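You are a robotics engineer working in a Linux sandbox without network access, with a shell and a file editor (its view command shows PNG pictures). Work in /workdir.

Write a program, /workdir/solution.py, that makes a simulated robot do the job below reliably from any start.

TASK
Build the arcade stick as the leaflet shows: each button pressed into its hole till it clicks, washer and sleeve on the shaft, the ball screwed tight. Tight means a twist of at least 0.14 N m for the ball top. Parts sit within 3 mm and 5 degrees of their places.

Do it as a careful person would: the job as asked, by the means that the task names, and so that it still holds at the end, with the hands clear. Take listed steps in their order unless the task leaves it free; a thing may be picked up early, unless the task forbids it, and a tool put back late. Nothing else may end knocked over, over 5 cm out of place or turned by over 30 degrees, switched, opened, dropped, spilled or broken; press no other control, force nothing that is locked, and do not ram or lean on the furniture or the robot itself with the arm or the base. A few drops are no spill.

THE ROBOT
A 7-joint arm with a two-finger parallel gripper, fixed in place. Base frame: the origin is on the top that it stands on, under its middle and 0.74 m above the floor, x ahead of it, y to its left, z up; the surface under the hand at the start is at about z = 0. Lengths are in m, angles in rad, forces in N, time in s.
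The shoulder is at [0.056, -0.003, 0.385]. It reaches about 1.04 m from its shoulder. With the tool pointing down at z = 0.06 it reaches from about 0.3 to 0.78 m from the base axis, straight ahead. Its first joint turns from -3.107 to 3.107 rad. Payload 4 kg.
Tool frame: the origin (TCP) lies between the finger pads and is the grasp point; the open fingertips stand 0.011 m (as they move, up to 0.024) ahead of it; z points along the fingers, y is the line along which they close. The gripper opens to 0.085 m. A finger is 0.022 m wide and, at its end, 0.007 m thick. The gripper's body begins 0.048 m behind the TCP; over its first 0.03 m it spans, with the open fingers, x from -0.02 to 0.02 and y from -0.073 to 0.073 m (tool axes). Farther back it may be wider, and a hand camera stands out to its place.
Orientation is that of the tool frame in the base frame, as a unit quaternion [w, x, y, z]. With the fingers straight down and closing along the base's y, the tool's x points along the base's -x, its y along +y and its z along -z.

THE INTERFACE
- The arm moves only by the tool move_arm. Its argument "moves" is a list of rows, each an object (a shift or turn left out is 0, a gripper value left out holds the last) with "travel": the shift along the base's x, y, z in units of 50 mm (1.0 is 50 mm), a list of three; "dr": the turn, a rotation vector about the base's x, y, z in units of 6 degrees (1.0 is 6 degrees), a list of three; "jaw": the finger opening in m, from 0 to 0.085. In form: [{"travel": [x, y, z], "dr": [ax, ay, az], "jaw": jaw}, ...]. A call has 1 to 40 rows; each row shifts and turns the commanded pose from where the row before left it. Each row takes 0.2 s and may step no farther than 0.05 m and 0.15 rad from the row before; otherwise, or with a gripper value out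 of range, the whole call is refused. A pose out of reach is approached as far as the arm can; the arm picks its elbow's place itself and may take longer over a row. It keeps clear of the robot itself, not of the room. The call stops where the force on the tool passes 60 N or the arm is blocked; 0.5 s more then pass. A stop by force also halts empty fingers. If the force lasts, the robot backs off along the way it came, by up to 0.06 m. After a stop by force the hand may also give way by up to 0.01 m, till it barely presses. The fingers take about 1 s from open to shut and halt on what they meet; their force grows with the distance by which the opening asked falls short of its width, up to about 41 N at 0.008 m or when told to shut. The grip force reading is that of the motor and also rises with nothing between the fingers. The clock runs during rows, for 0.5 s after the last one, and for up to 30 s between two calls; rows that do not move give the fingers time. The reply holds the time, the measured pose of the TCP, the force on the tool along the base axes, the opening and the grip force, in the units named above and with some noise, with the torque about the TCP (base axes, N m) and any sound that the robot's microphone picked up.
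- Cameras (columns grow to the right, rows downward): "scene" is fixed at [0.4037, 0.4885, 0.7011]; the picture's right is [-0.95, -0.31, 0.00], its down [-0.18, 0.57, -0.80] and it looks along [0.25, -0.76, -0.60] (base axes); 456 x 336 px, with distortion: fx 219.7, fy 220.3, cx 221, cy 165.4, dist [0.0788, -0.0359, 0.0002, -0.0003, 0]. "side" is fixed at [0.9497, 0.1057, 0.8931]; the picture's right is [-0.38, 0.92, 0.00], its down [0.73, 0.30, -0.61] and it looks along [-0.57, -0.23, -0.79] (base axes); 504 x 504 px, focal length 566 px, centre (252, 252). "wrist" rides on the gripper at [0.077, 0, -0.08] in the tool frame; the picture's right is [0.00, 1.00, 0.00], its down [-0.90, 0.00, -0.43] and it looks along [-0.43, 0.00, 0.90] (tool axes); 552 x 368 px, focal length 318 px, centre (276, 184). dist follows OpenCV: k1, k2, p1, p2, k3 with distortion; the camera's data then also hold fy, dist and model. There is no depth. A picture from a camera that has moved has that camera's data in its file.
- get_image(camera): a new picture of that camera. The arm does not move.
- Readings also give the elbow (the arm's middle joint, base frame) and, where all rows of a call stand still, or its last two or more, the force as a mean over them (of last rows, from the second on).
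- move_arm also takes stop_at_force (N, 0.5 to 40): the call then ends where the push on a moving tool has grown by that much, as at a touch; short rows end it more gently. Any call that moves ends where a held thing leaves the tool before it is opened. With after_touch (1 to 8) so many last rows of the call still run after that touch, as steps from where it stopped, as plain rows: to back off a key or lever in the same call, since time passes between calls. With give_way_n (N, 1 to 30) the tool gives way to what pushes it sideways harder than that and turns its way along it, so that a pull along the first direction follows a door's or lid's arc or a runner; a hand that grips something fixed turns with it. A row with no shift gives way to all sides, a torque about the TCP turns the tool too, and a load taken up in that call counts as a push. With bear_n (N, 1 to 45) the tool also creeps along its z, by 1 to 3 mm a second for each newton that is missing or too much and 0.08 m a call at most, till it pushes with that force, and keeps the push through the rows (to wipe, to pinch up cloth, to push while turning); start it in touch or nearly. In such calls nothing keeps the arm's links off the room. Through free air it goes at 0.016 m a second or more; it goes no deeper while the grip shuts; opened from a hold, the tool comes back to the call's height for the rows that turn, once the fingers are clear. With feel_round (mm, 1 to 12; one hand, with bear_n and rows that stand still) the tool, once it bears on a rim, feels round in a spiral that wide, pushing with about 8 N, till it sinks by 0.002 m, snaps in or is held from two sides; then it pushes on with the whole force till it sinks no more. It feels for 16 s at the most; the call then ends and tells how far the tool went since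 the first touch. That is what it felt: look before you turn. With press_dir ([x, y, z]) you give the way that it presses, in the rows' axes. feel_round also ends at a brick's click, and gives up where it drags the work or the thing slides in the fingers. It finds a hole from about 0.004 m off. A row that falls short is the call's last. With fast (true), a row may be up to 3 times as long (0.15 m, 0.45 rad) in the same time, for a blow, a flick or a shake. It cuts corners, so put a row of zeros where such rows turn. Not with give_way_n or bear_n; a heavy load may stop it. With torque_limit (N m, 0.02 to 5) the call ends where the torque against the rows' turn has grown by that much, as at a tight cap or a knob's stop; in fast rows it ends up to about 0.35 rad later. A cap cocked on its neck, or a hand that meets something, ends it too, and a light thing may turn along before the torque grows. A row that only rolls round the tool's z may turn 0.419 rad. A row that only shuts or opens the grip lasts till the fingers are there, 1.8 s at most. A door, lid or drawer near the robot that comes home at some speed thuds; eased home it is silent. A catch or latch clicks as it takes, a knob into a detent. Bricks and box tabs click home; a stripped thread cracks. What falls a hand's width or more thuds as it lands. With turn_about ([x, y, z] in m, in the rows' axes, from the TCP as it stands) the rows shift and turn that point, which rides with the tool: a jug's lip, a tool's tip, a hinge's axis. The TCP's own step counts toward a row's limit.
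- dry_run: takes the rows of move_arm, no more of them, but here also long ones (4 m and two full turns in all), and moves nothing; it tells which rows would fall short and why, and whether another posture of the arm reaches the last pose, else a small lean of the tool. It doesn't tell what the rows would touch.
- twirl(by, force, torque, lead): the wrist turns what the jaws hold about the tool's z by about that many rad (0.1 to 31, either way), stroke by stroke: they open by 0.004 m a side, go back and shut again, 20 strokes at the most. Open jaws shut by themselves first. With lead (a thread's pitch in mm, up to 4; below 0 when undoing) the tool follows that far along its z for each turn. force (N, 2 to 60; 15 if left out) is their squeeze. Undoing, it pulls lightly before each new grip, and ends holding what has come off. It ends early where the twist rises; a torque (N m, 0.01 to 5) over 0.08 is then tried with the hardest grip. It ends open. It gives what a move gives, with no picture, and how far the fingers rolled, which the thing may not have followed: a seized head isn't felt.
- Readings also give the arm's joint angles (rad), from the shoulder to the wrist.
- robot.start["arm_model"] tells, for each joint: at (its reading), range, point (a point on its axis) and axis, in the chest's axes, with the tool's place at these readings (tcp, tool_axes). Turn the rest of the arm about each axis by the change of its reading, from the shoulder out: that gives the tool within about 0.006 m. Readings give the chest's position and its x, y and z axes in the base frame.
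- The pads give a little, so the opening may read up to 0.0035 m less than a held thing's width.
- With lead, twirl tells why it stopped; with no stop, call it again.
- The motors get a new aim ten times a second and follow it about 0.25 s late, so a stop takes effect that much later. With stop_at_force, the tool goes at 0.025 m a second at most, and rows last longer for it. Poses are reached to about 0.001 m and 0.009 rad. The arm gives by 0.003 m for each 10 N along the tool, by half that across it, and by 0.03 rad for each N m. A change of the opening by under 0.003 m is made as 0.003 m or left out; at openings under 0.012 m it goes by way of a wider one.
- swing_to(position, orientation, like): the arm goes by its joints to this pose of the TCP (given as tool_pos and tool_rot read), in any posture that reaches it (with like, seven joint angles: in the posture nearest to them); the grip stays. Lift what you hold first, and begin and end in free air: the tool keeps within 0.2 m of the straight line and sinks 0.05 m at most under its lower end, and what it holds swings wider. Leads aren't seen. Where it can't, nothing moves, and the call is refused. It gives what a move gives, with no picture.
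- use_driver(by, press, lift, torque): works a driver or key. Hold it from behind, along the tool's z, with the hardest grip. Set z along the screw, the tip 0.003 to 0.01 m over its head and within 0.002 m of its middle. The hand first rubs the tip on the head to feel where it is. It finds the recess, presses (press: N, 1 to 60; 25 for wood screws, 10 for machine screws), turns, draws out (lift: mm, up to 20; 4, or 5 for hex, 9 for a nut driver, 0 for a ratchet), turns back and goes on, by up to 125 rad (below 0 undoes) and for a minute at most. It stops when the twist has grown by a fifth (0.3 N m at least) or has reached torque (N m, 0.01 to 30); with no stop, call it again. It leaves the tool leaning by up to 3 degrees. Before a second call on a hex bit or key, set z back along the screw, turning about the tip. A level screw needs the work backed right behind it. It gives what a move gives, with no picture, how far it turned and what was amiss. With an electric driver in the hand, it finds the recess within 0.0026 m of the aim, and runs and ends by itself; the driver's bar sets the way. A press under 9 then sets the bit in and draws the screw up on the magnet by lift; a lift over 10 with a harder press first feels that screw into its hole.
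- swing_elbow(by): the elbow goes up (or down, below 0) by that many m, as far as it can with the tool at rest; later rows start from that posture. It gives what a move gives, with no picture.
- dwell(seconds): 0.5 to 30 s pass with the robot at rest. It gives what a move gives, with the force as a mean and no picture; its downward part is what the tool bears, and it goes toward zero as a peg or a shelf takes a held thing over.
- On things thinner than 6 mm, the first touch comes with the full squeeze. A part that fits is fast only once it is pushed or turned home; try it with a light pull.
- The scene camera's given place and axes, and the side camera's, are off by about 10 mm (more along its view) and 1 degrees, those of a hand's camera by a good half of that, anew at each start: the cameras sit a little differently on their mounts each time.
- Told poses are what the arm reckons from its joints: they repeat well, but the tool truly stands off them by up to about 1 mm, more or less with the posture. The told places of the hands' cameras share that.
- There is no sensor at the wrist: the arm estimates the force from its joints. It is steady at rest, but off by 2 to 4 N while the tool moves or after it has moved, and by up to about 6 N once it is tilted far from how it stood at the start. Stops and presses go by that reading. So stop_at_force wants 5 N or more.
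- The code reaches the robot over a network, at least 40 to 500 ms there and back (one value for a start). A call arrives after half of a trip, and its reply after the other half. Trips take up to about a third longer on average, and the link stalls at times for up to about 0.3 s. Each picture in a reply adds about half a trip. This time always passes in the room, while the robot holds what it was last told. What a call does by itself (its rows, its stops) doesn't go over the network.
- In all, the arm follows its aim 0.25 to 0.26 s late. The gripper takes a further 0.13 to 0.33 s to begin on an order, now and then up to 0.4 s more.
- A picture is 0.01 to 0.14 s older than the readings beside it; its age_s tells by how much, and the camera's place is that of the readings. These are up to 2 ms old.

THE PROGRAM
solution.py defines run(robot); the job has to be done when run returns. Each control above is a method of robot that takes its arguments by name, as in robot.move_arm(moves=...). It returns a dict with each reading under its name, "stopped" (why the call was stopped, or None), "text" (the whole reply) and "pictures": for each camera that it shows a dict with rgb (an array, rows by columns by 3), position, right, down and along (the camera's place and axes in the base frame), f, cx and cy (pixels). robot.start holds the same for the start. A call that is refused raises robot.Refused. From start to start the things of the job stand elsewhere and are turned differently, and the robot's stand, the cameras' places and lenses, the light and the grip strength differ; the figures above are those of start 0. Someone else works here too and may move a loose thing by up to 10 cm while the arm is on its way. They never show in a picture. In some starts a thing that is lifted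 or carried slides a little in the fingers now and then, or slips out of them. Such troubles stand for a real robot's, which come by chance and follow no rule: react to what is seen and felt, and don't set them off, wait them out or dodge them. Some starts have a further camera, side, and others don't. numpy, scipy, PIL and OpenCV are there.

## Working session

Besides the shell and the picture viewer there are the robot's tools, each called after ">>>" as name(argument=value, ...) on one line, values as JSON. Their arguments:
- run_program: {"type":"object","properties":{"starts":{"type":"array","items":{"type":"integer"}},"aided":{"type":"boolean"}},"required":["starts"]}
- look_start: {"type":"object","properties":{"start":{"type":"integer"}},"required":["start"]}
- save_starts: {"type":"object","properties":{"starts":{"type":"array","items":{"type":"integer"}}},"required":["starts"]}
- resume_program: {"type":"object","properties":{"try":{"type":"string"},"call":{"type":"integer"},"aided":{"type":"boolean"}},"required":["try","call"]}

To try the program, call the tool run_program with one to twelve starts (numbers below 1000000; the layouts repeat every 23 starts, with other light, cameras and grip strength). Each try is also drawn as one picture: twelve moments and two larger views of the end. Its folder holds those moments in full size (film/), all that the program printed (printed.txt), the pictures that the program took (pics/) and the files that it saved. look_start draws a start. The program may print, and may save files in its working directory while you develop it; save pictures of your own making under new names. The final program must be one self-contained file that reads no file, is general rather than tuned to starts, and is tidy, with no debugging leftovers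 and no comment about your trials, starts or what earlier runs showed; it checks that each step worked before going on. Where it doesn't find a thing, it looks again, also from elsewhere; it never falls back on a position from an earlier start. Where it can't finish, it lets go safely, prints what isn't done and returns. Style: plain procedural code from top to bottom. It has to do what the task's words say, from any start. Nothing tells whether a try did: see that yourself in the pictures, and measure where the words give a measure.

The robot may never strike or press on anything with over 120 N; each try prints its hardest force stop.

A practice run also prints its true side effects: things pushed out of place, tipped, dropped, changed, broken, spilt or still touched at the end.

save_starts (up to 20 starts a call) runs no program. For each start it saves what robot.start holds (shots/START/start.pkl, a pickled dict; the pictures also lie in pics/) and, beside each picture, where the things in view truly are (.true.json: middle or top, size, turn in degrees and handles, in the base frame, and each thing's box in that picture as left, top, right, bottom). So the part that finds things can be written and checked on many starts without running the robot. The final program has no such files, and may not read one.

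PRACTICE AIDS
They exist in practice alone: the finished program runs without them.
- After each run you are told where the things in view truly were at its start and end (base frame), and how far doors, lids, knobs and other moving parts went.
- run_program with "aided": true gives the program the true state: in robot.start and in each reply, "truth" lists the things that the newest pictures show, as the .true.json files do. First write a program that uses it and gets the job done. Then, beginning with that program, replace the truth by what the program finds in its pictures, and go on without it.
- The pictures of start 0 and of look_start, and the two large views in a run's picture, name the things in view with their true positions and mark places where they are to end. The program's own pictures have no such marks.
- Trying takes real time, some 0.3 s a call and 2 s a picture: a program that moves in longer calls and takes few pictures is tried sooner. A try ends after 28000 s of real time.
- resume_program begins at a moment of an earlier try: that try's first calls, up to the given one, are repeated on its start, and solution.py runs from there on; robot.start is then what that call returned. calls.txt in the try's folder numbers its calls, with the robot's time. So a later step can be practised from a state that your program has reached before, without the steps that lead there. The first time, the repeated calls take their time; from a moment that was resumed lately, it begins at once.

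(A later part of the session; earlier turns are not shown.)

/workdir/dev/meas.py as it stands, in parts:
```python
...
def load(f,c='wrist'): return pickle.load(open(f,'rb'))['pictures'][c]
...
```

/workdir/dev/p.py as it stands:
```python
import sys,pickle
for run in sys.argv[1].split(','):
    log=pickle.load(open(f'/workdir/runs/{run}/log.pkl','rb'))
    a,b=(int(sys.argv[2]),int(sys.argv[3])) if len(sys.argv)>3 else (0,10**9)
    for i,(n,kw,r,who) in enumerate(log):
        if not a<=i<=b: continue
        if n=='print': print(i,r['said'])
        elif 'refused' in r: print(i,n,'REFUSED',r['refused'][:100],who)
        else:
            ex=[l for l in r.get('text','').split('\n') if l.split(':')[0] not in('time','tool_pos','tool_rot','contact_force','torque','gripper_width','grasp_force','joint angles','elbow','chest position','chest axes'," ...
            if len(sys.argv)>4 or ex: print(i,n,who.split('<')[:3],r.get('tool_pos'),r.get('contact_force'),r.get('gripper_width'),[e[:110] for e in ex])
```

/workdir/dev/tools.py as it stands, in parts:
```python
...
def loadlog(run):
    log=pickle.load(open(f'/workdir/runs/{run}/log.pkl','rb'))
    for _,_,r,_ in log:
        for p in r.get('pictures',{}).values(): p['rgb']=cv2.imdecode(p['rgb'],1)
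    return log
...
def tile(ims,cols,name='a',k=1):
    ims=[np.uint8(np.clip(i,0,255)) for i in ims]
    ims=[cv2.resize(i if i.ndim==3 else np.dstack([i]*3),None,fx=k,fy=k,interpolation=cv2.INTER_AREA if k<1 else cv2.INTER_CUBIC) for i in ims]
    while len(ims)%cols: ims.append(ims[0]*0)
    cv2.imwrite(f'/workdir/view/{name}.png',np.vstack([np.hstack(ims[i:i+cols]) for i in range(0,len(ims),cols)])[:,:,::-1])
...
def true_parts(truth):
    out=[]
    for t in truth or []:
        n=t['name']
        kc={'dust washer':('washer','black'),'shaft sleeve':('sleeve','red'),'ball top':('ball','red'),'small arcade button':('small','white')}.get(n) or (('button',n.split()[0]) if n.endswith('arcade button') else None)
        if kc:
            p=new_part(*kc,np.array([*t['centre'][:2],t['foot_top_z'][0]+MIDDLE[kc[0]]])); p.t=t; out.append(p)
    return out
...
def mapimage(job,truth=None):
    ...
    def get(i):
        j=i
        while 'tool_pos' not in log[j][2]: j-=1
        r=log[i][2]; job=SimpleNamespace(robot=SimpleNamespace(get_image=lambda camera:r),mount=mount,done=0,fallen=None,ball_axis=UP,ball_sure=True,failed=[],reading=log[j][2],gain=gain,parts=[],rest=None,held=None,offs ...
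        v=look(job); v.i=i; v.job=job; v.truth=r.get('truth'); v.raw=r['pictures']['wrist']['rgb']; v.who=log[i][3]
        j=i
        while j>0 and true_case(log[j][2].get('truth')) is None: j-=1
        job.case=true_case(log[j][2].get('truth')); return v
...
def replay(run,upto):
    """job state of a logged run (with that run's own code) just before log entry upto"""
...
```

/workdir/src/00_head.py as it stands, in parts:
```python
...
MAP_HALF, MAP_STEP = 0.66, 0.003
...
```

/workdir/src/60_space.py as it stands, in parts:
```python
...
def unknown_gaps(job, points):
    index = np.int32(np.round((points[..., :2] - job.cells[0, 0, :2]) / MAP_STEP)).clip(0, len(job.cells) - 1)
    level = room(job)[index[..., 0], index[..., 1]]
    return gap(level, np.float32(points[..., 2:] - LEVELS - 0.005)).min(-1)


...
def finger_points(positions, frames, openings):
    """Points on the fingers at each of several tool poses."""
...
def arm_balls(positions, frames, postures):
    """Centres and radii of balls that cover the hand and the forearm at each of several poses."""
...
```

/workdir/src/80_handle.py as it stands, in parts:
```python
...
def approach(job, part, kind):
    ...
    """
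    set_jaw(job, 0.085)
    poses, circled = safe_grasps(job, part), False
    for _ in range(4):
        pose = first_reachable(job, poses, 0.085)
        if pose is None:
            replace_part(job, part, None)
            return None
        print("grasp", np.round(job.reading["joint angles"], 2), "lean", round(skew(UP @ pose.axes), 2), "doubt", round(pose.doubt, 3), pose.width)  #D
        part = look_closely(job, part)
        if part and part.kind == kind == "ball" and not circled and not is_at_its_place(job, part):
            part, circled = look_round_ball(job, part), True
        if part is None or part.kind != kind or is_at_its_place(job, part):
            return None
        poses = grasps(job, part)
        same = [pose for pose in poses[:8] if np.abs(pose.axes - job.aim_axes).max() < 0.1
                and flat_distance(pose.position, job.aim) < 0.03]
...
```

>>> run_program(starts=[8,9,11,15,17], aided=true)

```text
start 8: the program ran to its end; ended at 1084 s after 438 calls; force stops 0; side effects: top stand was pushed out of place; picture: runs/017_start8/film.png
truly, at the start (base frame, m): arcade stick case middle [0.472, -0.166, 0.047], turned -96.0 degrees; dust washer middle [0.698, -0.311, 0.016], turned -72.0 degrees; shaft sleeve middle [0.781, -0.274, 0.012], turned 112.0 degrees; red arcade button middle [0.316, -0.16, 0.014], turned 24.0 degrees; yellow arcade button middle [0.704, -0.096, 0.014], turned -117.0 degrees; green arcade button middle [0.246, -0.166, 0.014], turned -126.0 degrees; blue arcade button middle [0.273, -0.331, 0.014], turned -119.0 degrees; blue arcade button middle [0.209, -0.302, 0.014], turned 99.0 degrees; green arcade button middle [0.641, -0.212, 0.014], turned 31.0 degrees; yellow arcade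 button middle [0.227, -0.435, 0.014], turned -7.0 degrees; red arcade button middle [0.416, -0.36, 0.014], turned -155.0 degrees; small arcade button middle [0.313, -0.386, 0.014], turned -9.0 degrees; ball top middle [0.507, -0.394, 0.016], turned 81.0 degrees; black lotion pump middle [0.133, -0.315, 0.111], slid to -0.0 (shut 0.0, open 0.006); red mist button middle [0.085, -0.32, 0.111], slid to -0.0 (shut 0.0, open 0.005); black lotion top middle [0.133, -0.32, 0.053], turned 90.0 degrees
truly, at the end (base frame, m): arcade stick case middle [0.471, -0.166, 0.047], turned -96.0 degrees; dust washer middle [0.477, -0.077, 0.058], turned -106.0 degrees; shaft sleeve middle [0.478, -0.078, 0.071], turned -78.0 degrees; red arcade button middle [0.481, -0.151, 0.051], turned -5.0 degrees; yellow arcade button middle [0.445, -0.227, 0.051], turned 168.0 degrees; green arcade button middle [0.488, -0.232, 0.051], turned -171.0 degrees; blue arcade button middle [0.437, -0.146, 0.051], turned -103.0 degrees; blue arcade button middle [0.478, -0.271, 0.051], turned 22.0 degrees; green arcade button middle [0.449, -0.187, 0.051], turned -5.0 degrees; yellow arcade button middle [0.493, -0.192, 0.051], turned -136.0 degrees; red arcade button middle [0.434, -0.266, 0.051], turned 137.0 degrees; small arcade button middle [0.539, -0.157, 0.051], turned -96.0 degrees; ball top middle [0.477, -0.078, 0.1], turned -19.0 degrees; washer rest middle [0.698, -0.311, 0.007], turned -72.0 degrees; teal cover middle [0.15, -0.22, 0.014], turned -90.0 degrees
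truly, parts that move: black lotion pump slides from 0 (shut) to 6 (open) mm: -0 at the start, -0 to -0 on the way, -0 at the end; red mist button slides from 0 (shut) to 5 (open) mm: -0 at the start, -0 to -0 on the way, -0 at the end; teal mist button slides from 0 (shut) to 5 (open) mm: -0 at the start, -0 to -0 on the way, -0 at the end
The arcade stick is built.

start 9: the program ran to its end; ended at 934 s after 396 calls; force stops 0; side effects: none; picture: runs/017_start9/film.png
truly, at the start (base frame, m): arcade stick case middle [0.511, -0.267, 0.047], turned -93.0 degrees; dust washer middle [0.748, -0.284, 0.016], turned -99.0 degrees; shaft sleeve middle [0.35, -0.17, 0.012], turned 83.0 degrees; red arcade button middle [0.211, -0.197, 0.014], turned -10.0 degrees; yellow arcade button middle [0.742, -0.102, 0.014], turned -135.0 degrees; green arcade button middle [0.434, -0.031, 0.014], turned 154.0 degrees; blue arcade button middle [0.362, -0.389, 0.014], turned 100.0 degrees; blue arcade button middle [0.243, -0.352, 0.014], turned 145.0 degrees; green arcade button middle [0.796, -0.407, 0.014], turned -141.0 degrees; yellow arcade button middle [0.297, -0.185, 0.014], turned -161.0 degrees; red arcade button middle [0.275, -0.263, 0.014], turned 68.0 degrees; small arcade button middle [0.326, -0.332, 0.014], turned 40.0 degrees; ball top middle [0.73, -0.191, 0.016], turned 153.0 degrees; black lotion pump middle [0.133, -0.315, 0.111], slid to -0.0 (shut 0.0, open 0.006); red mist button middle [0.085, -0.32, 0.111], slid to -0.0 (shut 0.0, open 0.005); black lotion top middle [0.133, -0.32, 0.053], turned 90.0 degrees
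truly, at the end (base frame, m): arcade stick case middle [0.511, -0.268, 0.047], turned -93.0 degrees; dust washer middle [0.512, -0.18, 0.058], turned -93.0 degrees; shaft sleeve middle [0.513, -0.179, 0.071], turned 72.0 degrees; red arcade button middle [0.52, -0.252, 0.051], turned -61.0 degrees; yellow arcade button middle [0.487, -0.33, 0.051], turned -40.0 degrees; green arcade button middle [0.49, -0.29, 0.051], turned 123.0 degrees; blue arcade button middle [0.523, -0.372, 0.051], turned 26.0 degrees; blue arcade button middle [0.476, -0.249, 0.051], turned 93.0 degrees; green arcade button middle [0.531, -0.333, 0.051], turned 152.0 degrees; yellow arcade button middle [0.533, -0.293, 0.051], turned 175.0 degrees; red arcade button middle [0.479, -0.37, 0.051], turned -169.0 degrees; small arcade button middle [0.578, -0.256, 0.051], turned 8.0 degrees; ball top middle [0.512, -0.179, 0.1], turned 149.0 degrees; washer rest middle [0.748, -0.284, 0.007], turned -99.0 degrees; arcade stick leaflet middle [0.515, -0.551, 0.133], turned -179.0 degrees; black lotion pump middle [0.133, -0.315, 0.111], slid to -0.0 (shut 0.0, open 0.006)
truly, parts that move: black lotion pump slides from 0 (shut) to 6 (open) mm: -0 at the start, -0 to -0 on the way, -0 at the end; red mist button slides from 0 (shut) to 5 (open) mm: -0 at the start, -0 to -0 on the way, -0 at the end; teal mist button slides from 0 (shut) to 5 (open) mm: -0 at the start, -0 to -0 on the way, -0 at the end
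The arcade stick is built.

start 11: the program ran to its end; ended at 1068 s after 487 calls; force stops 0; side effects: none; picture: runs/017_start11/film.png
truly, at the start (base frame, m): arcade stick case middle [0.51, -0.263, 0.047], turned 178.0 degrees; dust washer middle [0.784, -0.3, 0.016], turned -112.0 degrees; shaft sleeve middle [0.809, -0.412, 0.012], turned 6.0 degrees; red arcade button middle [0.273, -0.233, 0.014], turned 147.0 degrees; yellow arcade button middle [0.648, -0.083, 0.014], turned 58.0 degrees; green arcade button middle [0.325, -0.31, 0.014], turned 173.0 degrees; blue arcade button middle [0.286, -0.103, 0.014], turned -97.0 degrees; blue arcade button middle [0.201, -0.165, 0.014], turned 84.0 degrees; green arcade button middle [0.777, -0.156, 0.014], turned -107.0 degrees; yellow arcade button middle [0.372, -0.069, 0.014], turned 132.0 degrees; red arcade button middle [0.255, -0.342, 0.014], turned -40.0 degrees; small arcade button middle [0.279, -0.428, 0.014], turned 97.0 degrees; ball top middle [0.571, -0.089, 0.016], turned -25.0 degrees; arcade stick leaflet middle [0.547, -0.554, 0.133], turned -179.0 degrees; black lotion pump middle [0.183, -0.315, 0.111], slid to -0.0 (shut 0.0, open 0.006); black lotion top middle [0.183, -0.32, 0.053], turned 90.0 degrees
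truly, at the end (base frame, m): arcade stick case middle [0.51, -0.263, 0.047], turned 178.0 degrees; dust washer middle [0.598, -0.263, 0.058], turned -114.0 degrees; shaft sleeve middle [0.598, -0.263, 0.071], turned 30.0 degrees; red arcade button middle [0.407, -0.233, 0.051], turned 147.0 degrees; yellow arcade button middle [0.447, -0.241, 0.051], turned 98.0 degrees; green arcade button middle [0.487, -0.242, 0.051], turned -127.0 degrees; blue arcade button middle [0.405, -0.277, 0.051], turned -93.0 degrees; blue arcade button middle [0.527, -0.228, 0.051], turned 69.0 degrees; green arcade button middle [0.445, -0.285, 0.051], turned -102.0 degrees; yellow arcade button middle [0.485, -0.286, 0.051], turned 180.0 degrees; red arcade button middle [0.526, -0.272, 0.051], turned -40.0 degrees; small arcade button middle [0.523, -0.33, 0.051], turned 30.0 degrees; ball top middle [0.598, -0.263, 0.1], turned 10.0 degrees; washer rest middle [0.784, -0.3, 0.007], turned -112.0 degrees; arcade stick leaflet middle [0.547, -0.554, 0.133], turned -179.0 degrees; black lotion pump middle [0.183, -0.315, 0.111], slid to -0.0 (shut 0.0, open 0.006)
truly, parts that move: black lotion pump slides from 0 (shut) to 6 (open) mm: -0 at the start, -0 to -0 on the way, -0 at the end; red mist button slides from 0 (shut) to 5 (open) mm: -0 at the start, -0 to -0 on the way, -0 at the end; teal mist button slides from 0 (shut) to 5 (open) mm: -0 at the start, -0 to -0 on the way, -0 at the end; long pump slides from 0 (shut) to 20 (open) mm: -0 at the start, -0 to -0 on the way, -0 at the end
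The arcade stick is built.

start 15: the program ran to its end; ended at 929 s after 369 calls; force stops 0; side effects: none; picture: runs/017_start15/film.png
truly, at the start (base frame, m): arcade stick case middle [0.475, -0.205, 0.047], turned 180.0 degrees; dust washer middle [0.703, -0.24, 0.016], turned -103.0 degrees; shaft sleeve middle [0.832, -0.231, 0.012], turned -112.0 degrees; red arcade button middle [0.519, 0.006, 0.014], turned -140.0 degrees; yellow arcade button middle [0.576, -0.348, 0.014], turned 138.0 degrees; green arcade button middle [0.387, 0.025, 0.014], turned -131.0 degrees; blue arcade button middle [0.206, -0.357, 0.014], turned 7.0 degrees; blue arcade button middle [0.4, -0.034, 0.014], turned -2.0 degrees; green arcade button middle [0.75, -0.121, 0.014], turned -27.0 degrees; yellow arcade button middle [0.255, -0.296, 0.014], turned 133.0 degrees; red arcade button middle [0.289, -0.183, 0.014], turned -127.0 degrees; small arcade button middle [0.233, -0.229, 0.014], turned -20.0 degrees; ball top middle [0.676, 0.012, 0.016], turned -132.0 degrees
truly, at the end (base frame, m): arcade stick case middle [0.475, -0.205, 0.047], turned 180.0 degrees; dust washer middle [0.563, -0.201, 0.058], turned -114.0 degrees; shaft sleeve middle [0.563, -0.201, 0.071], turned -106.0 degrees; red arcade button middle [0.371, -0.179, 0.051], turned -145.0 degrees; yellow arcade button middle [0.411, -0.185, 0.051], turned 57.0 degrees; green arcade button middle [0.451, -0.185, 0.051], turned -24.0 degrees; blue arcade button middle [0.371, -0.223, 0.051], turned -46.0 degrees; blue arcade button middle [0.491, -0.169, 0.051], turned -9.0 degrees; green arcade button middle [0.411, -0.229, 0.051], turned -17.0 degrees; yellow arcade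 button middle [0.451, -0.229, 0.051], turned 132.0 degrees; red arcade button middle [0.491, -0.213, 0.051], turned -132.0 degrees; small arcade button middle [0.491, -0.271, 0.051], turned -51.0 degrees; ball top middle [0.563, -0.201, 0.1], turned -152.0 degrees; washer rest middle [0.703, -0.24, 0.007], turned -103.0 degrees; arcade stick leaflet middle [0.497, -0.496, 0.133], turned -179.0 degrees
truly, parts that move: red mist button slides from 0 (shut) to 5 (open) mm: -0 at the start, -0 to -0 on the way, -0 at the end; black lotion pump slides from 0 (shut) to 6 (open) mm: -0 at the start, -0 to -0 on the way, -0 at the end; teal mist button slides from 0 (shut) to 5 (open) mm: -0 at the start, -0 to -0 on the way, -0 at the end
The arcade stick is built.

start 17: the program ran to its end; ended at 1026 s after 431 calls; force stops 0; side effects: none; picture: runs/017_start17/film.png
truly, at the start (base frame, m): arcade stick case middle [0.416, -0.224, 0.047], turned 179.0 degrees; dust washer middle [0.642, -0.264, 0.016], turned -89.0 degrees; shaft sleeve middle [0.583, -0.041, 0.012], turned 48.0 degrees; red arcade button middle [0.401, -0.032, 0.014], turned -34.0 degrees; yellow arcade button middle [0.643, -0.347, 0.014], turned 84.0 degrees; green arcade button middle [0.315, -0.358, 0.014], turned -90.0 degrees; blue arcade button middle [0.202, -0.26, 0.014], turned 41.0 degrees; blue arcade button middle [0.197, -0.199, 0.014], turned 111.0 degrees; green arcade button middle [0.743, -0.256, 0.014], turned 102.0 degrees; yellow arcade button middle [0.328, 0.023, 0.014], turned 134.0 degrees; red arcade button middle [0.29, -0.063, 0.014], turned 143.0 degrees; small arcade button middle [0.164, -0.423, 0.014], turned -1.0 degrees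; ball top middle [0.715, -0.125, 0.016], turned -36.0 degrees
truly, at the end (base frame, m): arcade stick case middle [0.416, -0.224, 0.047], turned 179.0 degrees; dust washer middle [0.504, -0.221, 0.058], turned -99.0 degrees; shaft sleeve middle [0.504, -0.221, 0.071], turned -5.0 degrees; red arcade button middle [0.313, -0.197, 0.051], turned -37.0 degrees; yellow arcade button middle [0.392, -0.248, 0.051], turned -3.0 degrees; green arcade button middle [0.393, -0.204, 0.051], turned -132.0 degrees; blue arcade button middle [0.433, -0.188, 0.051], turned -18.0 degrees; blue arcade button middle [0.312, -0.241, 0.051], turned 156.0 degrees; green arcade button middle [0.352, -0.247, 0.051], turned 68.0 degrees; yellow arcade button middle [0.353, -0.203, 0.051], turned 119.0 degrees; red arcade button middle [0.432, -0.232, 0.051], turned -177.0 degrees; small arcade button middle [0.431, -0.29, 0.051], turned -105.0 degrees; ball top middle [0.504, -0.221, 0.1], turned -19.0 degrees; washer rest middle [0.642, -0.264, 0.007], turned -89.0 degrees; arcade stick leaflet middle [0.425, -0.489, 0.133], turned 180.0 degrees; black lotion pump middle [0.083, -0.265, 0.111], slid to -0.0 (shut 0.0, open 0.006)
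truly, parts that move: black lotion pump slides from 0 (shut) to 6 (open) mm: -0 at the start, -0 to -0 on the way, -0 at the end; red mist button slides from 0 (shut) to 5 (open) mm: -0 at the start, -0 to -0 on the way, -0 at the end; teal mist button slides from 0 (shut) to 5 (open) mm: -0 at the start, -0 to -0 on the way, -0 at the end; long pump slides from 0 (shut) to 20 (open) mm: -0 at the start, -0 to -0 on the way, -0 at the end
The arcade stick is built.
```

```bash
cd /workdir && python dev/s.py 017 && python dev/p.py 017_start8 | cut -c1-200 | head -170
```

```text
== 017_start8 calls 439 pics 94 feel 0 grasps 22 refused 0 reach 0 The arcade stick is built.
   149 NOTE slid
== 017_start9 calls 397 pics 80 feel 0 grasps 21 refused 0 reach 0 The arcade stick is built.
== 017_start11 calls 488 pics 112 feel 0 grasps 23 refused 0 reach 0 The arcade stick is built.
   42 NOTE no placing 70
   slid 46 slide<travel<first_rea small arcade b after 12.2s [-3. -1.  0.] tilt -0
   261 NOTE caught button 0.0517
== 017_start15 calls 370 pics 75 feel 0 grasps 18 refused 0 reach 0 The arcade stick is built.
   slid 289 swing<<genexpr><travel green arcade b after 10.7s [-2.5  1.8 -1. ] tilt -0
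== 017_start17 calls 432 pics 95 feel 0 grasps 20 refused 0 reach 0 The arcade stick is built.
29 STEP 0 small white 58.1
37 grasp [-0.92  0.74  0.01  1.84  0.16  0.55  1.72] lean -0.1 doubt 0.023 0.027000000000000003
39 seen white small [ 0.3128 -0.3861  0.02  ] [0. 0. 1.] 0.93
58 grasp [-1.46  0.58  0.28  2.45  0.43 -0.   -1.26] lean 0.2 doubt 0.001 0.027000000000000003
60 seen white small [-0.0253 -0.3045  0.0135] [0.91 0.4  0.11] 0.31
65 grasp [-1.14  0.69  0.    1.94  0.    0.5   2.44] lean 0.0 doubt 0.033 0.027000000000000003
67 seen white small [ 0.2363 -0.3825  0.02  ] [0. 0. 1.] 0.89
70 seen white small [ 0.2364 -0.3827  0.02  ] [0. 0. 1.] 0.97
79 hold [-0.  -0.  18.6] ([1.2, 0.4, 18.6], -0.01, 0.68) ([1.0, 0.4, 18.8], 0.0, 0.68)
80 case [ 0.4705 -0.166  -1.6803  0.0554] shift [ -1.6   0.9 -53.3]
83 hold [ 1.2  0.4 18.6] ([1.1, 0.6, 18.6], -0.01, 0.76) ([1.2, 0.6, 18.5], -0.0, 0.76)
84 case [ 0.4704 -0.166  -1.6784  0.0559] shift [-1.  -0.7 -7.4]
87 pushed to 0.0451 of 0.044 [4.6, 0.9, 0.4]
93 move_arm ['slide', 'lower', 'press_on'] [0.5384, -0.1573, 0.089] [0.5, 0.7, 0.1] 0.0 ['heard: snap', 'stopped in row 24: the force on the tool changed by as much as was asked; the commanded pose no
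94 pressed 0 0.0002 True
96 STEP 1 button red 188.8
99 grasp [-0.58  0.57 -0.01  2.34  0.02  0.23  0.34] lean 0.0 doubt 0.123 0.033
101 seen red button [ 0.3158 -0.1607  0.02  ] [0. 0. 1.] 0.87
104 seen red button [ 0.3155 -0.1606  0.02  ] [0. 0. 1.] 0.9
112 hold [ 0.1  0.  18. ] ([-0.5, 0.7, 18.0], 0.0, 0.73) ([-2.2, 0.4, 20.5], -0.0, 0.79)
113 case [ 0.4705 -0.1656 -1.6797  0.0553] shift [ -1.5   0.9 -53.7]
116 hold [-0.5  0.7 18. ] ([0.1, -0.2, 18.0], 0.0, 0.72) ([-1.1, 0.0, 19.7], -0.01, 0.8)
117 case [ 0.4713 -0.1657 -1.6807  0.0562] shift [-0.3 -0.7 -7.1]
120 pushed to 0.0434 of 0.044 [1.5, -1.4, -0.8]
126 move_arm ['slide', 'lower', 'press_on'] [0.4818, -0.1502, 0.0889] [1.2, 0.3, 0.1] 0.0 ['heard: snap', 'stopped in row 22: the force on the tool changed by as much as was asked; the commanded pose 
127 pressed 1 0.0001 True
129 STEP 2 button yellow 230.4
134 grasp [-0.84  0.7   0.34  2.19  0.39 -0.08 -0.89] lean 0.4 doubt 0.015 0.033
136 seen yellow button [ 0.2271 -0.4356  0.02  ] [0. 0. 1.] 0.77
139 seen yellow button [ 0.227 -0.436  0.02 ] [0. 0. 1.] 1.01
148 hold [-2.3  0.  18. ] ([-2.0, 0.3, 18.0], 0.4, 0.77) ([-8.5, 0.7, 24.3], 0.47, 1.03)
149 NOTE slid
154 park button lean 0.47 [ 0. -0.  1.] [0.553 0.058 0.089]
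156 hold [-8.5  0.7 24.3] ([-8.2, 0.4, 24.3], 0.47, 0.79) ([-5.0, 1.1, 20.4], 0.47, 0.88)
163 grasp [ 0.1   0.8  -0.01  1.68  0.01  0.66 -0.01] lean 0.0 doubt 0.055 0.033
165 seen yellow button [0.5474 0.0535 0.02  ] [0. 0. 1.] 0.81
168 seen yellow button [0.5475 0.0536 0.02  ] [0. 0. 1.] 0.82
176 hold [ 0.4  0.  18.2] ([0.4, 0.0, 18.2], 0.0, 0.69) ([-1.1, 0.1, 19.8], 0.01, 0.72)
177 case [ 0.471  -0.1655 -1.681   0.055 ] shift [  0.8   1.5 -54.1]
180 hold [ 0.4  0.  18.2] ([-0.4, 0.1, 18.2], -0.0, 0.68) ([-3.3, 0.3, 21.6], 0.04, 0.71)
181 case [ 0.4709 -0.1655 -1.6796  0.0559] shift [-0.1  0.3 -7.3]
184 pushed to 0.0446 of 0.044 [0.5, 0.7, 0.2]
190 move_arm ['slide', 'lower', 'press_on'] [0.4932, -0.1926, 0.0888] [0.9, -0.2, -0.2] 0.0 ['heard: snap', 'stopped in row 24: the force on the tool changed by as much as was asked; the commanded pos
191 pressed 2 -0.0 True
193 STEP 3 button green 327.9
196 grasp [-0.74  0.56 -0.    2.4   0.01  0.28 -0.  ] lean -0.1 doubt 0.041 0.033
198 seen green button [ 0.2456 -0.1659  0.02  ] [0. 0. 1.] 0.99
201 seen green button [ 0.2456 -0.1658  0.02  ] [0. 0. 1.] 0.97
209 hold [ 0.5  0.  17.3] ([0.3, 0.5, 17.3], -0.1, 0.89) ([-1.0, 0.6, 19.0], -0.09, 0.98)
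210 case [ 0.4713 -0.1648 -1.6815  0.0547] shift [  0.7   0.3 -57.4]
213 hold [ 0.3  0.5 17.3] ([0.8, 0.3, 17.3], -0.1, 0.9) ([0.8, 0.3, 17.2], -0.13, 0.96)
214 case [ 0.4711 -0.1646 -1.6805  0.0549] shift [-0.4  1.  -6.4]
217 pushed to 0.0468 of 0.047 [1.5, -0.9, 0.0]
223 move_arm ['slide', 'lower', 'press_on'] [0.4886, -0.2313, 0.0889] [0.8, 1.3, 0.6] 0.0 ['heard: snap', 'stopped in row 23: the force on the tool changed by as much as was asked; the commanded pose 
224 pressed 3 0.0001 True
226 STEP 4 button blue 369.7
229 grasp [-1.13  0.6  -0.01  2.22  0.01  0.31  0.86] lean 0.0 doubt 0.045 0.033
231 seen blue button [ 0.2089 -0.3019  0.02  ] [0. 0. 1.] 0.9
234 seen blue button [ 0.2088 -0.302   0.02  ] [0. 0. 1.] 0.98
243 hold [ 0.1 -0.  17.8] ([-1.3, 0.3, 17.8], 0.0, 0.94) ([-1.4, 0.3, 17.9], 0.02, 0.96)
244 case [ 0.4716 -0.1644 -1.6806  0.0546] shift [  0.2  -1.3 -53.6]
247 hold [-1.3  0.3 17.8] ([-0.9, 0.1, 17.8], 0.0, 0.93) ([0.6, 0.0, 16.2], -0.02, 0.98)
248 case [ 0.4716 -0.1642 -1.6812  0.0551] shift [ 0.6  0.4 -6.8]
251 pushed to 0.0438 of 0.044 [1.6, 1.0, -0.5]
257 move_arm ['slide', 'lower', 'press_on'] [0.4782, -0.2693, 0.0888] [2.2, 0.2, 1.4] 0.0 ['heard: snap', 'stopped in row 24: the force on the tool changed by as much as was asked; the commanded pose 
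258 pressed 4 -0.0 True
260 STEP 5 button blue 419.9
265 grasp [-1.02  0.66 -0.02  2.04  0.02  0.44  0.68] lean 0.0 doubt 0.058 0.033
267 seen blue button [ 0.273  -0.3314  0.02  ] [0. 0. 1.] 0.93
270 seen blue button [ 0.2729 -0.3312  0.02  ] [0. 0. 1.] 0.91
278 hold [-0.3  0.  18.3] ([-0.3, -0.2, 18.3], 0.01, 0.93) ([-1.7, -0.2, 20.0], 0.02, 0.96)
279 case [ 0.4718 -0.1656 -1.6807  0.0564] shift [ -0.1  -1.4 -54.1]
282 hold [-0.3 -0.2 18.3] ([0.0, -0.4, 18.3], 0.01, 1.01) ([1.2, -0.5, 17.0], -0.02, 1.03)
283 case [ 0.4722 -0.1654 -1.6798  0.0567] shift [ 0.7  0.1 -6.9]
286 pushed to 0.0449 of 0.044 [0.8, 0.5, -0.6]
292 move_arm ['slide', 'lower', 'press_on'] [0.4384, -0.1454, 0.0888] [1.2, 0.4, 0.6] 0.0 ['heard: snap', 'stopped in row 24: the force on the tool changed by as much as was asked; the commanded pose 
293 pressed 5 -0.0 True
295 STEP 6 button green 466.7
300 grasp [-0.35  1.02  0.01  1.14 -0.01  0.99  0.19] lean 0.0 doubt 0.136 0.033
302 seen green button [ 0.6414 -0.213   0.02  ] [0. 0. 1.] 0.92
305 seen green button [ 0.6412 -0.2127  0.02  ] [0. 0. 1.] 0.97
313 hold [ 0.1  0.1 18. ] ([-0.0, 0.2, 18.0], -0.0, 0.75) ([-2.0, 0.0, 20.6], -0.01, 0.93)
314 case [ 0.4711 -0.1652 -1.6799  0.055 ] shift [  0.8   0.3 -57.3]
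317 hold [-0.   0.2 18. ] ([-0.1, 0.1, 18.0], -0.0, 0.91) ([-0.3, 0.1, 18.2], -0.02, 0.97)
318 case [ 0.4716 -0.1657 -1.6801  0.0569] shift [ 0.1 -0.8 -6. ]
321 pushed to 0.0475 of 0.047 [0.9, 0.4, 0.1]
327 move_arm ['slide', 'lower', 'press_on'] [0.4495, -0.1876, 0.0887] [-0.1, 2.0, 0.2] 0.0 ['heard: snap', 'stopped in row 23: the force on the tool changed by as much as was asked; the commanded pose
328 pressed 6 -0.0001 True
330 STEP 7 button yellow 509.8
334 grasp [-0.14  1.09  0.    0.97 -0.    1.08 -0.  ] lean 0.0 doubt 0.125 0.033
336 seen yellow button [ 0.7035 -0.0963  0.02  ] [0. 0. 1.] 0.67
339 seen yellow button [ 0.7039 -0.0959  0.02  ] [0. 0. 1.] 0.83
346 hold [-0.1 -0.1 18.1] ([-0.3, 0.2, 18.1], 0.0, 0.8) ([-1.6, -0.0, 19.6], -0.0, 0.92)
347 case [ 0.4718 -0.1649 -1.6805  0.0549] shift [  0.2   0.7 -60.3]
350 hold [-0.3  0.2 18.1] ([0.0, 0.4, 18.1], 0.0, 0.87) ([-1.4, 0.3, 19.6], 0.01, 0.9)
351 case [ 0.4715 -0.1649 -1.6811  0.055 ] shift [ 0.1 -0.5 -7.5]
354 pushed to 0.0511 of 0.05 [1.6, 0.9, 0.1]
360 move_arm ['slide', 'lower', 'press_on'] [0.4448, -0.2258, 0.0888] [0.4, 0.4, -0.3] 0.0 ['heard: snap', 'stopped in row 23: the force on the tool changed by as much as was asked; the commanded pose
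361 pressed 7 -0.0 True
363 STEP 8 button red 554.8
368 grasp [-0.58  0.95 -0.02  1.37  0.43  0.82  1.47] lean -0.3 doubt 0.02 0.033
370 seen red ball [ 0.5079 -0.3941  0.0148] [0. 0. 1.] 0.86
371 bore 1.01 [0.1 0.6 0.8]
376 grasp [-0.82  0.82 -0.04  1.63  0.04  0.7   2.24] lean 0.0 doubt 0.032 0.033
378 seen red ball [ 0.4165 -0.3636  0.0148] [0. 0. 1.] 0.81
379 bore 1.0 [-0.83  0.29  0.47]
382 grasp [-1.31  0.68  0.03  2.28  0.12  0.57  0.11] lean -0.4 doubt 0.025 0.0134
384 seen red sleeve [ 0.0826 -0.195   0.0123] [0. 0. 1.] 0.42
390 grasp [-0.39  1.3   0.03  0.51 -0.11  1.15 -2.73] lean -0.2 doubt 0.053 0.0134
392 seen red sleeve [ 0.7811 -0.2744  0.0123] [0. 0. 1.] 1.08
417 grasp [-0.56  0.94  0.02  1.37  0.39  0.8   1.5 ] lean -0.3 doubt 0.023 0.033
419 seen red ball [ 0.5072 -0.3932  0.0148] [0. 0. 1.] 0.88
420 bore 1.01 [0.13 0.14 0.98]
425 grasp [-0.69  0.75  0.05  1.84  0.21  0.4   2.36] lean -0.2 doubt 0.021 0.033
427 seen red button [ 0.4167 -0.3601  0.02  ] [0. 0. 1.] 0.78
430 seen red button [ 0.4165 -0.36    0.02  ] [0. 0. 1.] 0.78
438 hold [ 1.1  0.  18.4] ([0.5, 0.4, 18.4], -0.2, 0.74) ([-0.2, 0.4, 19.4], -0.21, 0.76)
439 case [ 0.4706 -0.1663 -1.6802  0.054 ] shift [ -3.1  -0.1 -57.2]
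442 hold [ 0.5  0.4 18.4] ([1.0, 0.7, 18.4], -0.2, 0.71) ([2.5, 0.7, 16.6], -0.24, 0.82)
443 case [ 0.4707 -0.1663 -1.6784  0.0551] shift [ 1.2  0.3 -6.1]
446 pushed to 0.0467 of 0.047 [1.8, 1.5, -0.3]
452 move_arm ['slide', 'lower', 'press_on'] [0.4332, -0.267, 0.0888] [0.8, 1.9, 1.7] 0.0 ['heard: snap', 'stopped in row 23: the force on the tool changed by as much as was asked; the commanded pose n
453 pressed 8 -0.0 True
455 STEP 9 washer black 706.2
459 grasp [-0.45  1.3   0.03  0.51 -0.02  1.34 -0.34] lean 0.0 doubt 0.073 0.04
461 seen black washer [ 0.698  -0.3114  0.0155] [0. 0. 1.] 0.84
463 grasp [-0.46  1.29 -0.01  0.52  0.02  1.33  0.69] lean 0.0 doubt 0.07 0.04
465 seen black washer [ 0.6984 -0.3119  0.0155] [0. 0. 1.] 1.07
468 seen black washer [ 0.6981 -0.3117  0.0155] [0. 0. 1.] 0.97
478 hold [-0.1 -0.  17.2] ([-0.4, 0.3, 17.2], -0.0, 1.07) ([-1.0, 0.2, 18.2], -0.01, 1.08)
479 case [ 0.471  -0.1658 -1.6817  0.0551] shift [  1.6   0.8 -15.3]
482 hold [-0.4  0.3 17.2] ([0.4, 0.6, 17.2], -0.0, 1.09) ([-1.0, 0.6, 19.0], 0.02, 1.13)
483 case [ 0.4709 -0.1659 -1.6816  0.0549] shift [-1.   0.4 -7.8]
486 pushed to 0.0613 of 0.062 [2.2, -0.3, -0.5]
492 on shaft washer 0.89 [0.9 0.6 0. ]
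493 STEP 10 sleeve red 754.1
497 grasp [-0.39  1.3   0.04  0.5  -0.12  1.15 -2.72] lean -0.2 doubt 0.062 0.0134
499 seen red sleeve [ 0.7807 -0.2747  0.0123] [0. 0. 1.] 1.08
502 seen red sleeve [ 0.7806 -0.2744  0.0122] [0. 0. 1.] 0.99
510 hold [ 1.   0.  21.1] ([1.1, 0.9, 21.1], -0.2, 0.8) ([-1.1, 0.7, 23.2], -0.18, 0.97)
511 case [ 0.4708 -0.1662 -1.6815  0.055 ] shift [  0.1   0.9 -16.2]
514 hold [ 1.1  0.9 21.1] ([0.1, 0.1, 21.1], -0.2, 0.77) ([-1.5, 0.2, 23.2], -0.18, 0.94)
515 case [ 0.4708 -0.1658 -1.6812  0.0552] shift [ 1.3 -0.8 -6.5]
518 pushed to 0.0587 of 0.059 [0.8, 1.8, 2.7]
524 on shaft sleeve 0.94 [ 1.2 -0.3  0. ]
525 STEP 11 ball red 802.2
530 grasp [-0.61  0.97  0.    1.3   0.26  0.87  1.47] lean -0.2 doubt 0.014 0.035
532 seen red ball [ 0.507  -0.3954  0.0148] [0. 0. 1.] 0.84
533 bore 0.97 [-0.48  0.13  0.87]
536 seen red ball [ 0.5076 -0.3942  0.0148] [0. 0. 1.] 0.79
537 bore 0.98 [-0.22  0.37  0.9 ]
545 park ball lean -0.2 [ 0. -0.  1.] [0.551 0.057 0.075]
547 hold [ 1.  -0.  14.7] ([0.7, 0.1, 14.7], -0.2, 0.62) ([-2.8, 0.2, 17.3], -0.16, 0.66)
554 grasp [ 0.1   0.81 -0.02  1.69  0.02  0.64  0.86] lean 0.0 doubt 0.144 0.035
556 seen red ball [0.5501 0.0563 0.0148] [0. 0. 1.] 0.81
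557 bore 0.96 [-0.04  0.2   0.98]
560 seen red ball [0.5501 0.0571 0.0148] [0. 0. 1.] 0.82
561 bore 0.99 [-0.39  0.23  0.89]
569 hold [-0.3  0.  15.1] ([-1.6, 0.4, 15.1], -0.0, 0.72) ([-3.3, 0.3, 17.2], -0.01, 0.8)
570 case [ 0.4713 -0.166  -1.6814  0.0547] shift [  1.9   0.1 -16. ]
573 hold [-1.6  0.4 15.1] ([-1.4, -0.1, 15.1], -0.0, 0.67) ([-3.5, 0.3, 17.1], -0.02, 0.71)
574 case [ 0.4711 -0.166  -1.6825  0.0549] shift [-0.4 -0.4 -6.8]
576 move_arm ['slide', 'lower', 'push_in'] [0.4787, -0.0781, 0.1198] [1.3, 1.9, 0.8] 0.0338 ['stopped in row 7: the force on the tool changed by as much as was asked; the commanded pose now lies on th
577 pushed to 0.0899 of 0.089 [1.3, 1.9, 0.8]
578 twirl ['screw_on_ball', 'build', 'run'] [0.4783, -0.0779, 0.1192] [0.8, 1.7, -0.8] 0.0504 ['fingers rolled: 6.283', 'strokes: 3']
579 twirl None [ 0.4783 -0.0779  0.1192]
580 twirl ['screw_on_ball', 'build', 'run'] [0.4773, -0.0775, 0.1185] [1.0, 0.3, -0.5] 0.0504 ['fingers rolled: 6.283', 'strokes: 3']
581 twirl None [ 0.4773 -0.0775  0.1185]
582 twirl ['screw_on_ball', 'build', 'run'] [0.4771, -0.0776, 0.1178] [1.2, 0.9, -1.6] 0.0504 ['fingers rolled: 6.283', 'strokes: 3']
583 twirl None [ 0.4771 -0.0776  0.1178]
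```

View /workdir/runs/017_start8/film.png

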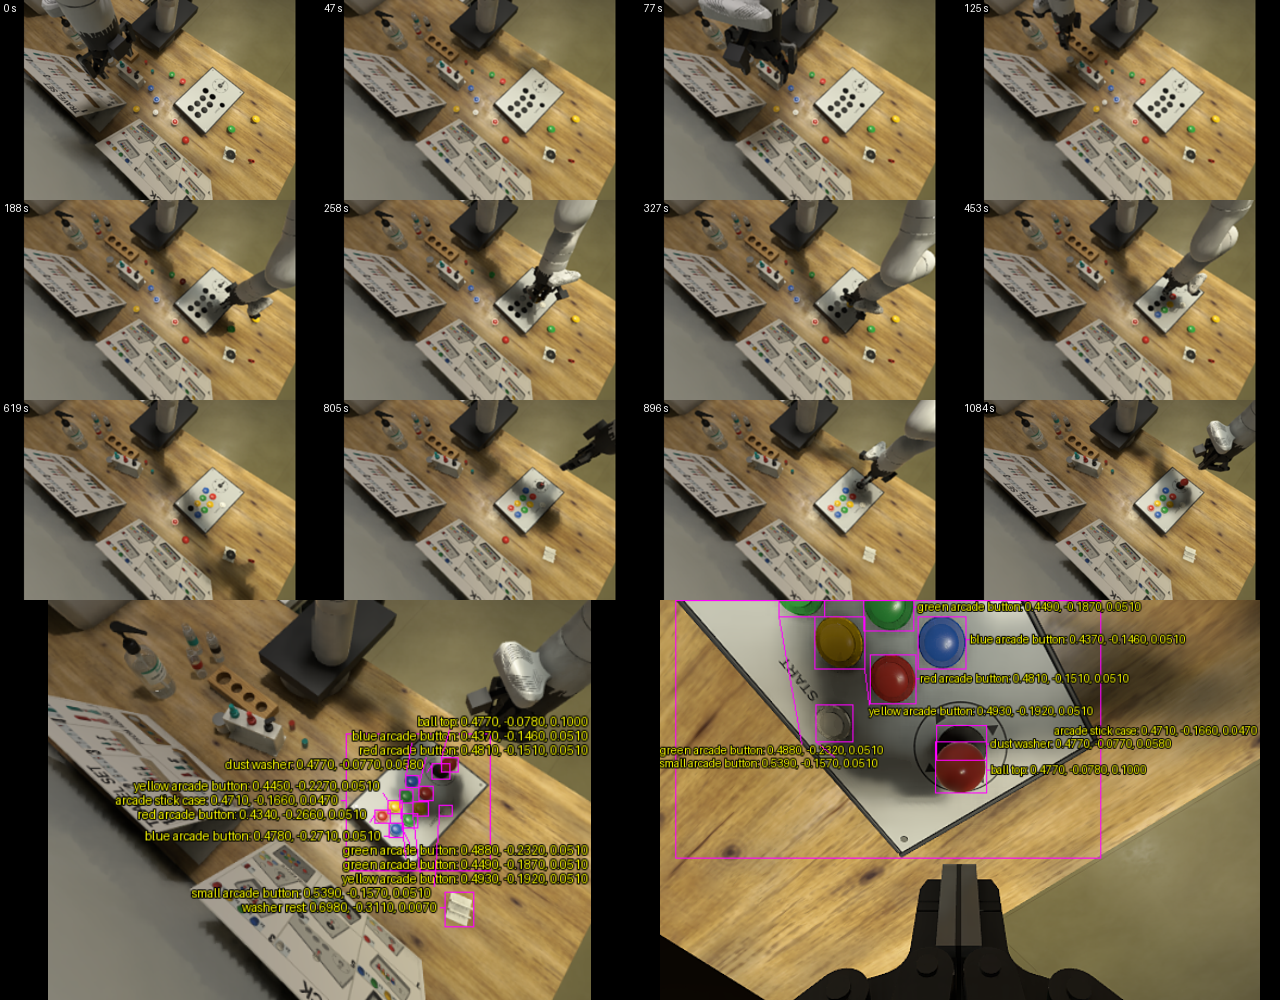

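```bash
cd /workdir/dev && cat > moved.py <<'EOF'
# when did non-part things move
import sys,pickle,glob,numpy as np
np.set_printoptions(precision=3,suppress=True,linewidth=200)
for d in sorted(glob.glob(f'/workdir/runs/{sys.argv[1]}*')):
    log=pickle.load(open(d+'/log.pkl','rb')); last={}
    for i,(n,kw,r,who) in enumerate(log):
        names=[t['name'] for t in r.get('truth') or []]
        for t in r.get('truth') or []:
            if names.count(t['name'])>1 or 'arcade button' in t['name'] or t['name'] in('dust washer','shaft sleeve','ball top'): continue
            c=np.array(t['centre']); 
            if t['name'] in last and (np.linalg.norm(c-last[t['name']][1])>0.003 or abs(t.get('yaw',0)-last[t['name']][2])%358>2):
                print(d.split('/')[-1],t['name'],last[t['name']][0],'->',i,last[t['name']][1],c,last[t['name']][2],t.get('yaw'),who)
            last[t['name']]=(i,c,t.get('yaw',0))
EOF
python moved.py 017; python p.py 017_start8 376 392 all | cut -c1-220; python p.py 017_start8 36 66 all | cut -c1-200
```

```text
017_start8 black lotion top 380 -> 381 [ 0.133 -0.32   0.053] [ 0.074 -0.245  0.081] 90.0 79.0 swing<<genexpr><travel<first_reachable
017_start8 black lotion pump 380 -> 381 [ 0.133 -0.315  0.111] [ 0.036 -0.204  0.098] 0 None swing<<genexpr><travel<first_reachable
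017_start8 red mist button 275 -> 381 [ 0.085 -0.32   0.111] [ 0.016 -0.234  0.115] 0 None swing<<genexpr><travel<first_reachable
017_start8 black lotion pump 385 -> 386 [ 0.036 -0.204  0.098] [ 0.079 -0.269  0.111] 0 None slide<rise_to<travel<first_reachable
017_start8 red mist button 385 -> 386 [ 0.017 -0.234  0.115] [ 0.031 -0.287  0.111] 0 None slide<rise_to<travel<first_reachable
017_start8 teal mist button 62 -> 386 [ 0.037 -0.32   0.111] [-0.017 -0.301  0.111] 0 None slide<rise_to<travel<first_reachable
017_start8 black lotion top 385 -> 408 [ 0.074 -0.245  0.081] [ 0.077 -0.274  0.053] 78.0 68.0 swing<<genexpr><travel<overlook
376 grasp [-0.82  0.82 -0.04  1.63  0.04  0.7   2.24] lean 0.0 doubt 0.032 0.033
377 get_image ['look', 'look_closely', 'approach'] None None None []
378 seen red ball [ 0.4165 -0.3636  0.0148] [0. 0. 1.] 0.81
379 bore 1.0 [-0.83  0.29  0.47]
380 move_arm ['set_jaw', 'approach', 'pick_up'] [0.4162, -0.36, 0.123] [0.1, 1.2, -0.6] 0.0853 []
381 swing_to ['swing', '', 'genexpr>'] [0.0838, -0.2033, 0.1171] [0.8, 0.7, -0.7] 0.0853 []
382 grasp [-1.31  0.68  0.03  2.28  0.12  0.57  0.11] lean -0.4 doubt 0.025 0.0134
383 get_image ['look', 'look_closely', 'approach'] None None None []
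384 seen red sleeve [ 0.0826 -0.195   0.0123] [0. 0. 1.] 0.42
385 move_arm ['set_jaw', 'approach', 'pick_up'] [0.0838, -0.2034, 0.117] [0.7, 0.7, -0.7] 0.0853 []
386 move_arm ['slide', 'rise_to', 'travel'] [0.0842, -0.2029, 0.3705] [1.0, 1.3, -2.2] 0.0853 []
387 swing_to ['swing', '', 'genexpr>'] [0.3925, -0.39, 0.3944] [0.1, 0.5, -1.6] 0.0853 []
388 swing_to ['swing', '', 'genexpr>'] [0.7401, -0.2589, 0.3694] [-0.1, -0.8, -0.9] 0.0853 []
389 move_arm ['slide', 'travel', 'first_reachable'] [0.7776, -0.2745, 0.118] [1.0, 0.5, -2.1] 0.0853 []
390 grasp [-0.39  1.3   0.03  0.51 -0.11  1.15 -2.73] lean -0.2 doubt 0.053 0.0134
391 get_image ['look', 'look_closely', 'approach'] None None None []
392 seen red sleeve [ 0.7811 -0.2744  0.0123] [0. 0. 1.] 1.08
36 move_arm ['slide', 'travel', 'first_reachable'] [0.3136, -0.3847, 0.1234] [1.5, 0.7, -1.1] 0.0853 []
37 grasp [-0.92  0.74  0.01  1.84  0.16  0.55  1.72] lean -0.1 doubt 0.023 0.027000000000000003
38 get_image ['look', 'look_closely', 'approach'] None None None []
39 seen white small [ 0.3128 -0.3861  0.02  ] [0. 0. 1.] 0.93
40 move_arm ['slide', 'approach', 'pick_up'] [0.3142, -0.3853, 0.0786] [1.4, 0.4, -0.2] 0.0853 []
41 get_image ['look', 'look_closely', 'approach'] None None None []
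42 move_arm ['set_jaw', 'approach', 'pick_up'] [0.314, -0.3851, 0.0786] [1.4, 0.2, -0.2] 0.0853 []
43 move_arm ['slide', 'rise_to', 'travel'] [0.3138, -0.3851, 0.3715] [1.8, 0.5, -2.6] 0.0853 []
44 swing_to ['swing', '', 'genexpr>'] [0.1449, -0.3363, 0.4096] [1.8, -1.3, -1.7] 0.0853 []
45 get_image ['look', 'overlook', 'safe_grasps'] None None None []
46 move_arm ['set_jaw', 'approach', 'pick_up'] [0.1451, -0.3364, 0.4096] [2.0, -1.3, -1.7] 0.0853 []
47 swing_to ['swing', '', 'genexpr>'] [0.1401, -0.3235, 0.4131] [2.7, -1.0, -1.8] 0.0853 []
48 get_image ['look', 'overlook', 'safe_grasps'] None None None []
49 swing_to ['swing', '', 'genexpr>'] [0.1439, -0.3372, 0.4093] [0.6, 1.9, -1.9] 0.0853 []
50 get_image ['look', 'overlook', 'safe_grasps'] None None None []
51 swing_to ['swing', '', 'genexpr>'] [0.1673, -0.371, 0.4008] [1.6, 0.2, -2.2] 0.0853 []
52 get_image ['look', 'overlook', 'safe_grasps'] None None None []
53 swing_to ['swing', '', 'genexpr>'] [0.1406, -0.2789, 0.4247] [1.7, -0.1, -1.1] 0.0853 []
54 get_image ['look', 'overlook', 'safe_grasps'] None None None []
55 swing_to ['swing', '', 'genexpr>'] [0.045, -0.3209, 0.3118] [0.7, -0.5, -0.4] 0.0853 []
56 swing_to ['swing', '', 'genexpr>'] [-0.014, -0.303, 0.2194] [2.0, -0.3, 0.1] 0.0853 []
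57 move_arm ['slide', 'travel', 'first_reachable'] [-0.0146, -0.3034, 0.1237] [0.9, 1.3, -0.4] 0.0853 []
58 grasp [-1.46  0.58  0.28  2.45  0.43 -0.   -1.26] lean 0.2 doubt 0.001 0.027000000000000003
59 get_image ['look', 'look_closely', 'approach'] None None None []
60 seen white small [-0.0253 -0.3045  0.0135] [0.91 0.4  0.11] 0.31
61 move_arm ['set_jaw', 'approach', 'pick_up'] [-0.0145, -0.3032, 0.124] [0.9, 1.3, -0.5] 0.0853 []
62 move_arm ['slide', 'rise_to', 'travel'] [-0.0154, -0.3196, 0.3691] [1.5, 1.2, -2.2] 0.0853 []
63 swing_to ['swing', '', 'genexpr>'] [0.2361, -0.3821, 0.3701] [-0.2, -0.2, -0.5] 0.0853 []
64 move_arm ['slide', 'travel', 'first_reachable'] [0.2367, -0.3826, 0.1234] [-0.8, 0.6, 0.5] 0.0853 []
65 grasp [-1.14  0.69  0.    1.94  0.    0.5   2.44] lean 0.0 doubt 0.033 0.027000000000000003
66 get_image ['look', 'look_closely', 'approach'] None None None []
```

```bash
cd /workdir/dev && cat > t1.py <<'EOF'
from tools import *
job=replay('017_start8',381)
log=loadlog('017_start8')
start=np.array(log[380][2]['joint angles']); end=np.array(log[381][1]['like']); print(start,end,log[381][2]['joint angles'],log[381][2]['text'][-300:], log[380][2]['time'],log[381][2]['time'])
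postures=np.linspace(start,end,25)
positions, frames = (np.array(rows) for rows in zip(*map(pose_at, postures)))
centres, radii = arm_balls(positions, frames, postures)
tips = finger_points(positions, frames, [0.085])
for k in range(25): print(positions[k], (unknown_gaps(job,centres[k:k+1])-radii).min().round(3), unknown_gaps(job,tips[k:k+1]).min().round(3))
T=[]
for l in log[:381]:
    for t in l[2].get('truth') or []:
        if t['name'] not in [x['name'] for x in T]: T.append(t)
for t in T:
    if 'arcade' not in t['name']: print(t['name'],t['centre'],t.get('size'),t.get('foot_top_z'))
im=mapimage(job,T)
px=lambda p:tuple(np.int32((np.array(p[:2])-job.cells[0,0,:2])[::-1]/MAP_STEP).tolist())
for p in positions: cv2.circle(im,px(p),1,(255,0,0),-1)
tile([im[20:280,60:320]],1,k=4)
EOF
python t1.py
```

```text
[-0.815  0.813 -0.035  1.635  0.04   0.693  2.241] [-1.3272  0.6819  0.      2.2807  0.1522  0.5761  0.0694] [-1.309, 0.681, 0.031, 2.283, 0.124, 0.572, 0.106] act_force: [0.8, 0.7, -0.7]
torque: [-0.13, 0.06, -0.03]
gripper_width: 0.0853
grasp_force: 0.1
joint angles: [-1.309, 0.681, 0.031, 2.283, 0.124, 0.572, 0.106]
elbow: [0.1229, -0.2571, 0.7121]
chest position: [-0.0001, -0.0002, 0.3848]
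chest axes: [[1.0, 0.0, 0.0], [0.0, 1.0, 0.0], [0.0, 0.0, 1.0]] 577.6 584.8
[ 0.4156 -0.3613  0.1227] 0.029 0.057
[ 0.3985 -0.3613  0.1202] 0.029 0.053
[ 0.3815 -0.3605  0.1178] 0.032 0.053
[ 0.3646 -0.3592  0.1156] 0.032 0.051
[ 0.3479 -0.3572  0.1137] 0.035 0.048
[ 0.3315 -0.3545  0.1119] 0.038 0.045
[ 0.3152 -0.3513  0.1103] 0.044 0.042
[ 0.2992 -0.3475  0.1089] 0.044 0.042
[ 0.2834 -0.343   0.1077] 0.044 0.042
[ 0.2679 -0.338   0.1068] 0.044 0.045
[ 0.2528 -0.3324  0.106 ] 0.048 0.051
[ 0.2379 -0.3263  0.1054] 0.054 0.061
[ 0.2234 -0.3196  0.1051] 0.062 0.071
[ 0.2093 -0.3124  0.1049] 0.068 0.066
[ 0.1956 -0.3046  0.105 ] 0.062 0.058
[ 0.1823 -0.2964  0.1052] 0.056 0.062
[ 0.1695 -0.2877  0.1057] 0.06 0.062
[ 0.1571 -0.2786  0.1063] 0.063 0.047
[ 0.1452 -0.269   0.1072] 0.049 0.031
[ 0.1337 -0.259   0.1083] 0.042 0.03
[ 0.1228 -0.2486  0.1096] 0.039 0.03
[ 0.1123 -0.2378  0.1111] 0.046 0.035
[ 0.1024 -0.2267  0.1128] 0.049 0.036
[ 0.0931 -0.2153  0.1147] 0.041 0.029
[ 0.0842 -0.2035  0.1169] 0.029 0.019
dust washer [0.698, -0.311, 0.016] [0.04, 0.04, 0.003] [0.014, 0.017]
shaft sleeve [0.781, -0.274, 0.012] [0.014, 0.014, 0.024] [0.0, 0.025]
ball top [0.507, -0.394, 0.016] [0.035, 0.035, 0.032] [0.0, 0.032]
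black lotion pump [0.133, -0.315, 0.111] None None
red mist button [0.085, -0.32, 0.111] None None
black lotion top [0.133, -0.32, 0.053] [0.023, 0.023, 0.092] [0.007, 0.099]
washer rest [0.698, -0.311, 0.007] [0.06, 0.048, 0.014] [0.0, 0.014]
teal cover [0.15, -0.22, 0.014] [0.019, 0.018, 0.028] [0.0, 0.029]
teal mist button [0.037, -0.32, 0.111] None None
teal mist top [0.037, -0.32, 0.054] [0.023, 0.023, 0.094] [0.007, 0.1]
red mist top [0.085, -0.32, 0.054] [0.023, 0.023, 0.094] [0.007, 0.1]
drying stand [0.085, -0.32, 0.04] [0.15, 0.07, 0.08] [0.0, 0.08]
red cover [0.085, -0.2, 0.014] [0.019, 0.018, 0.028] [0.0, 0.029]
```

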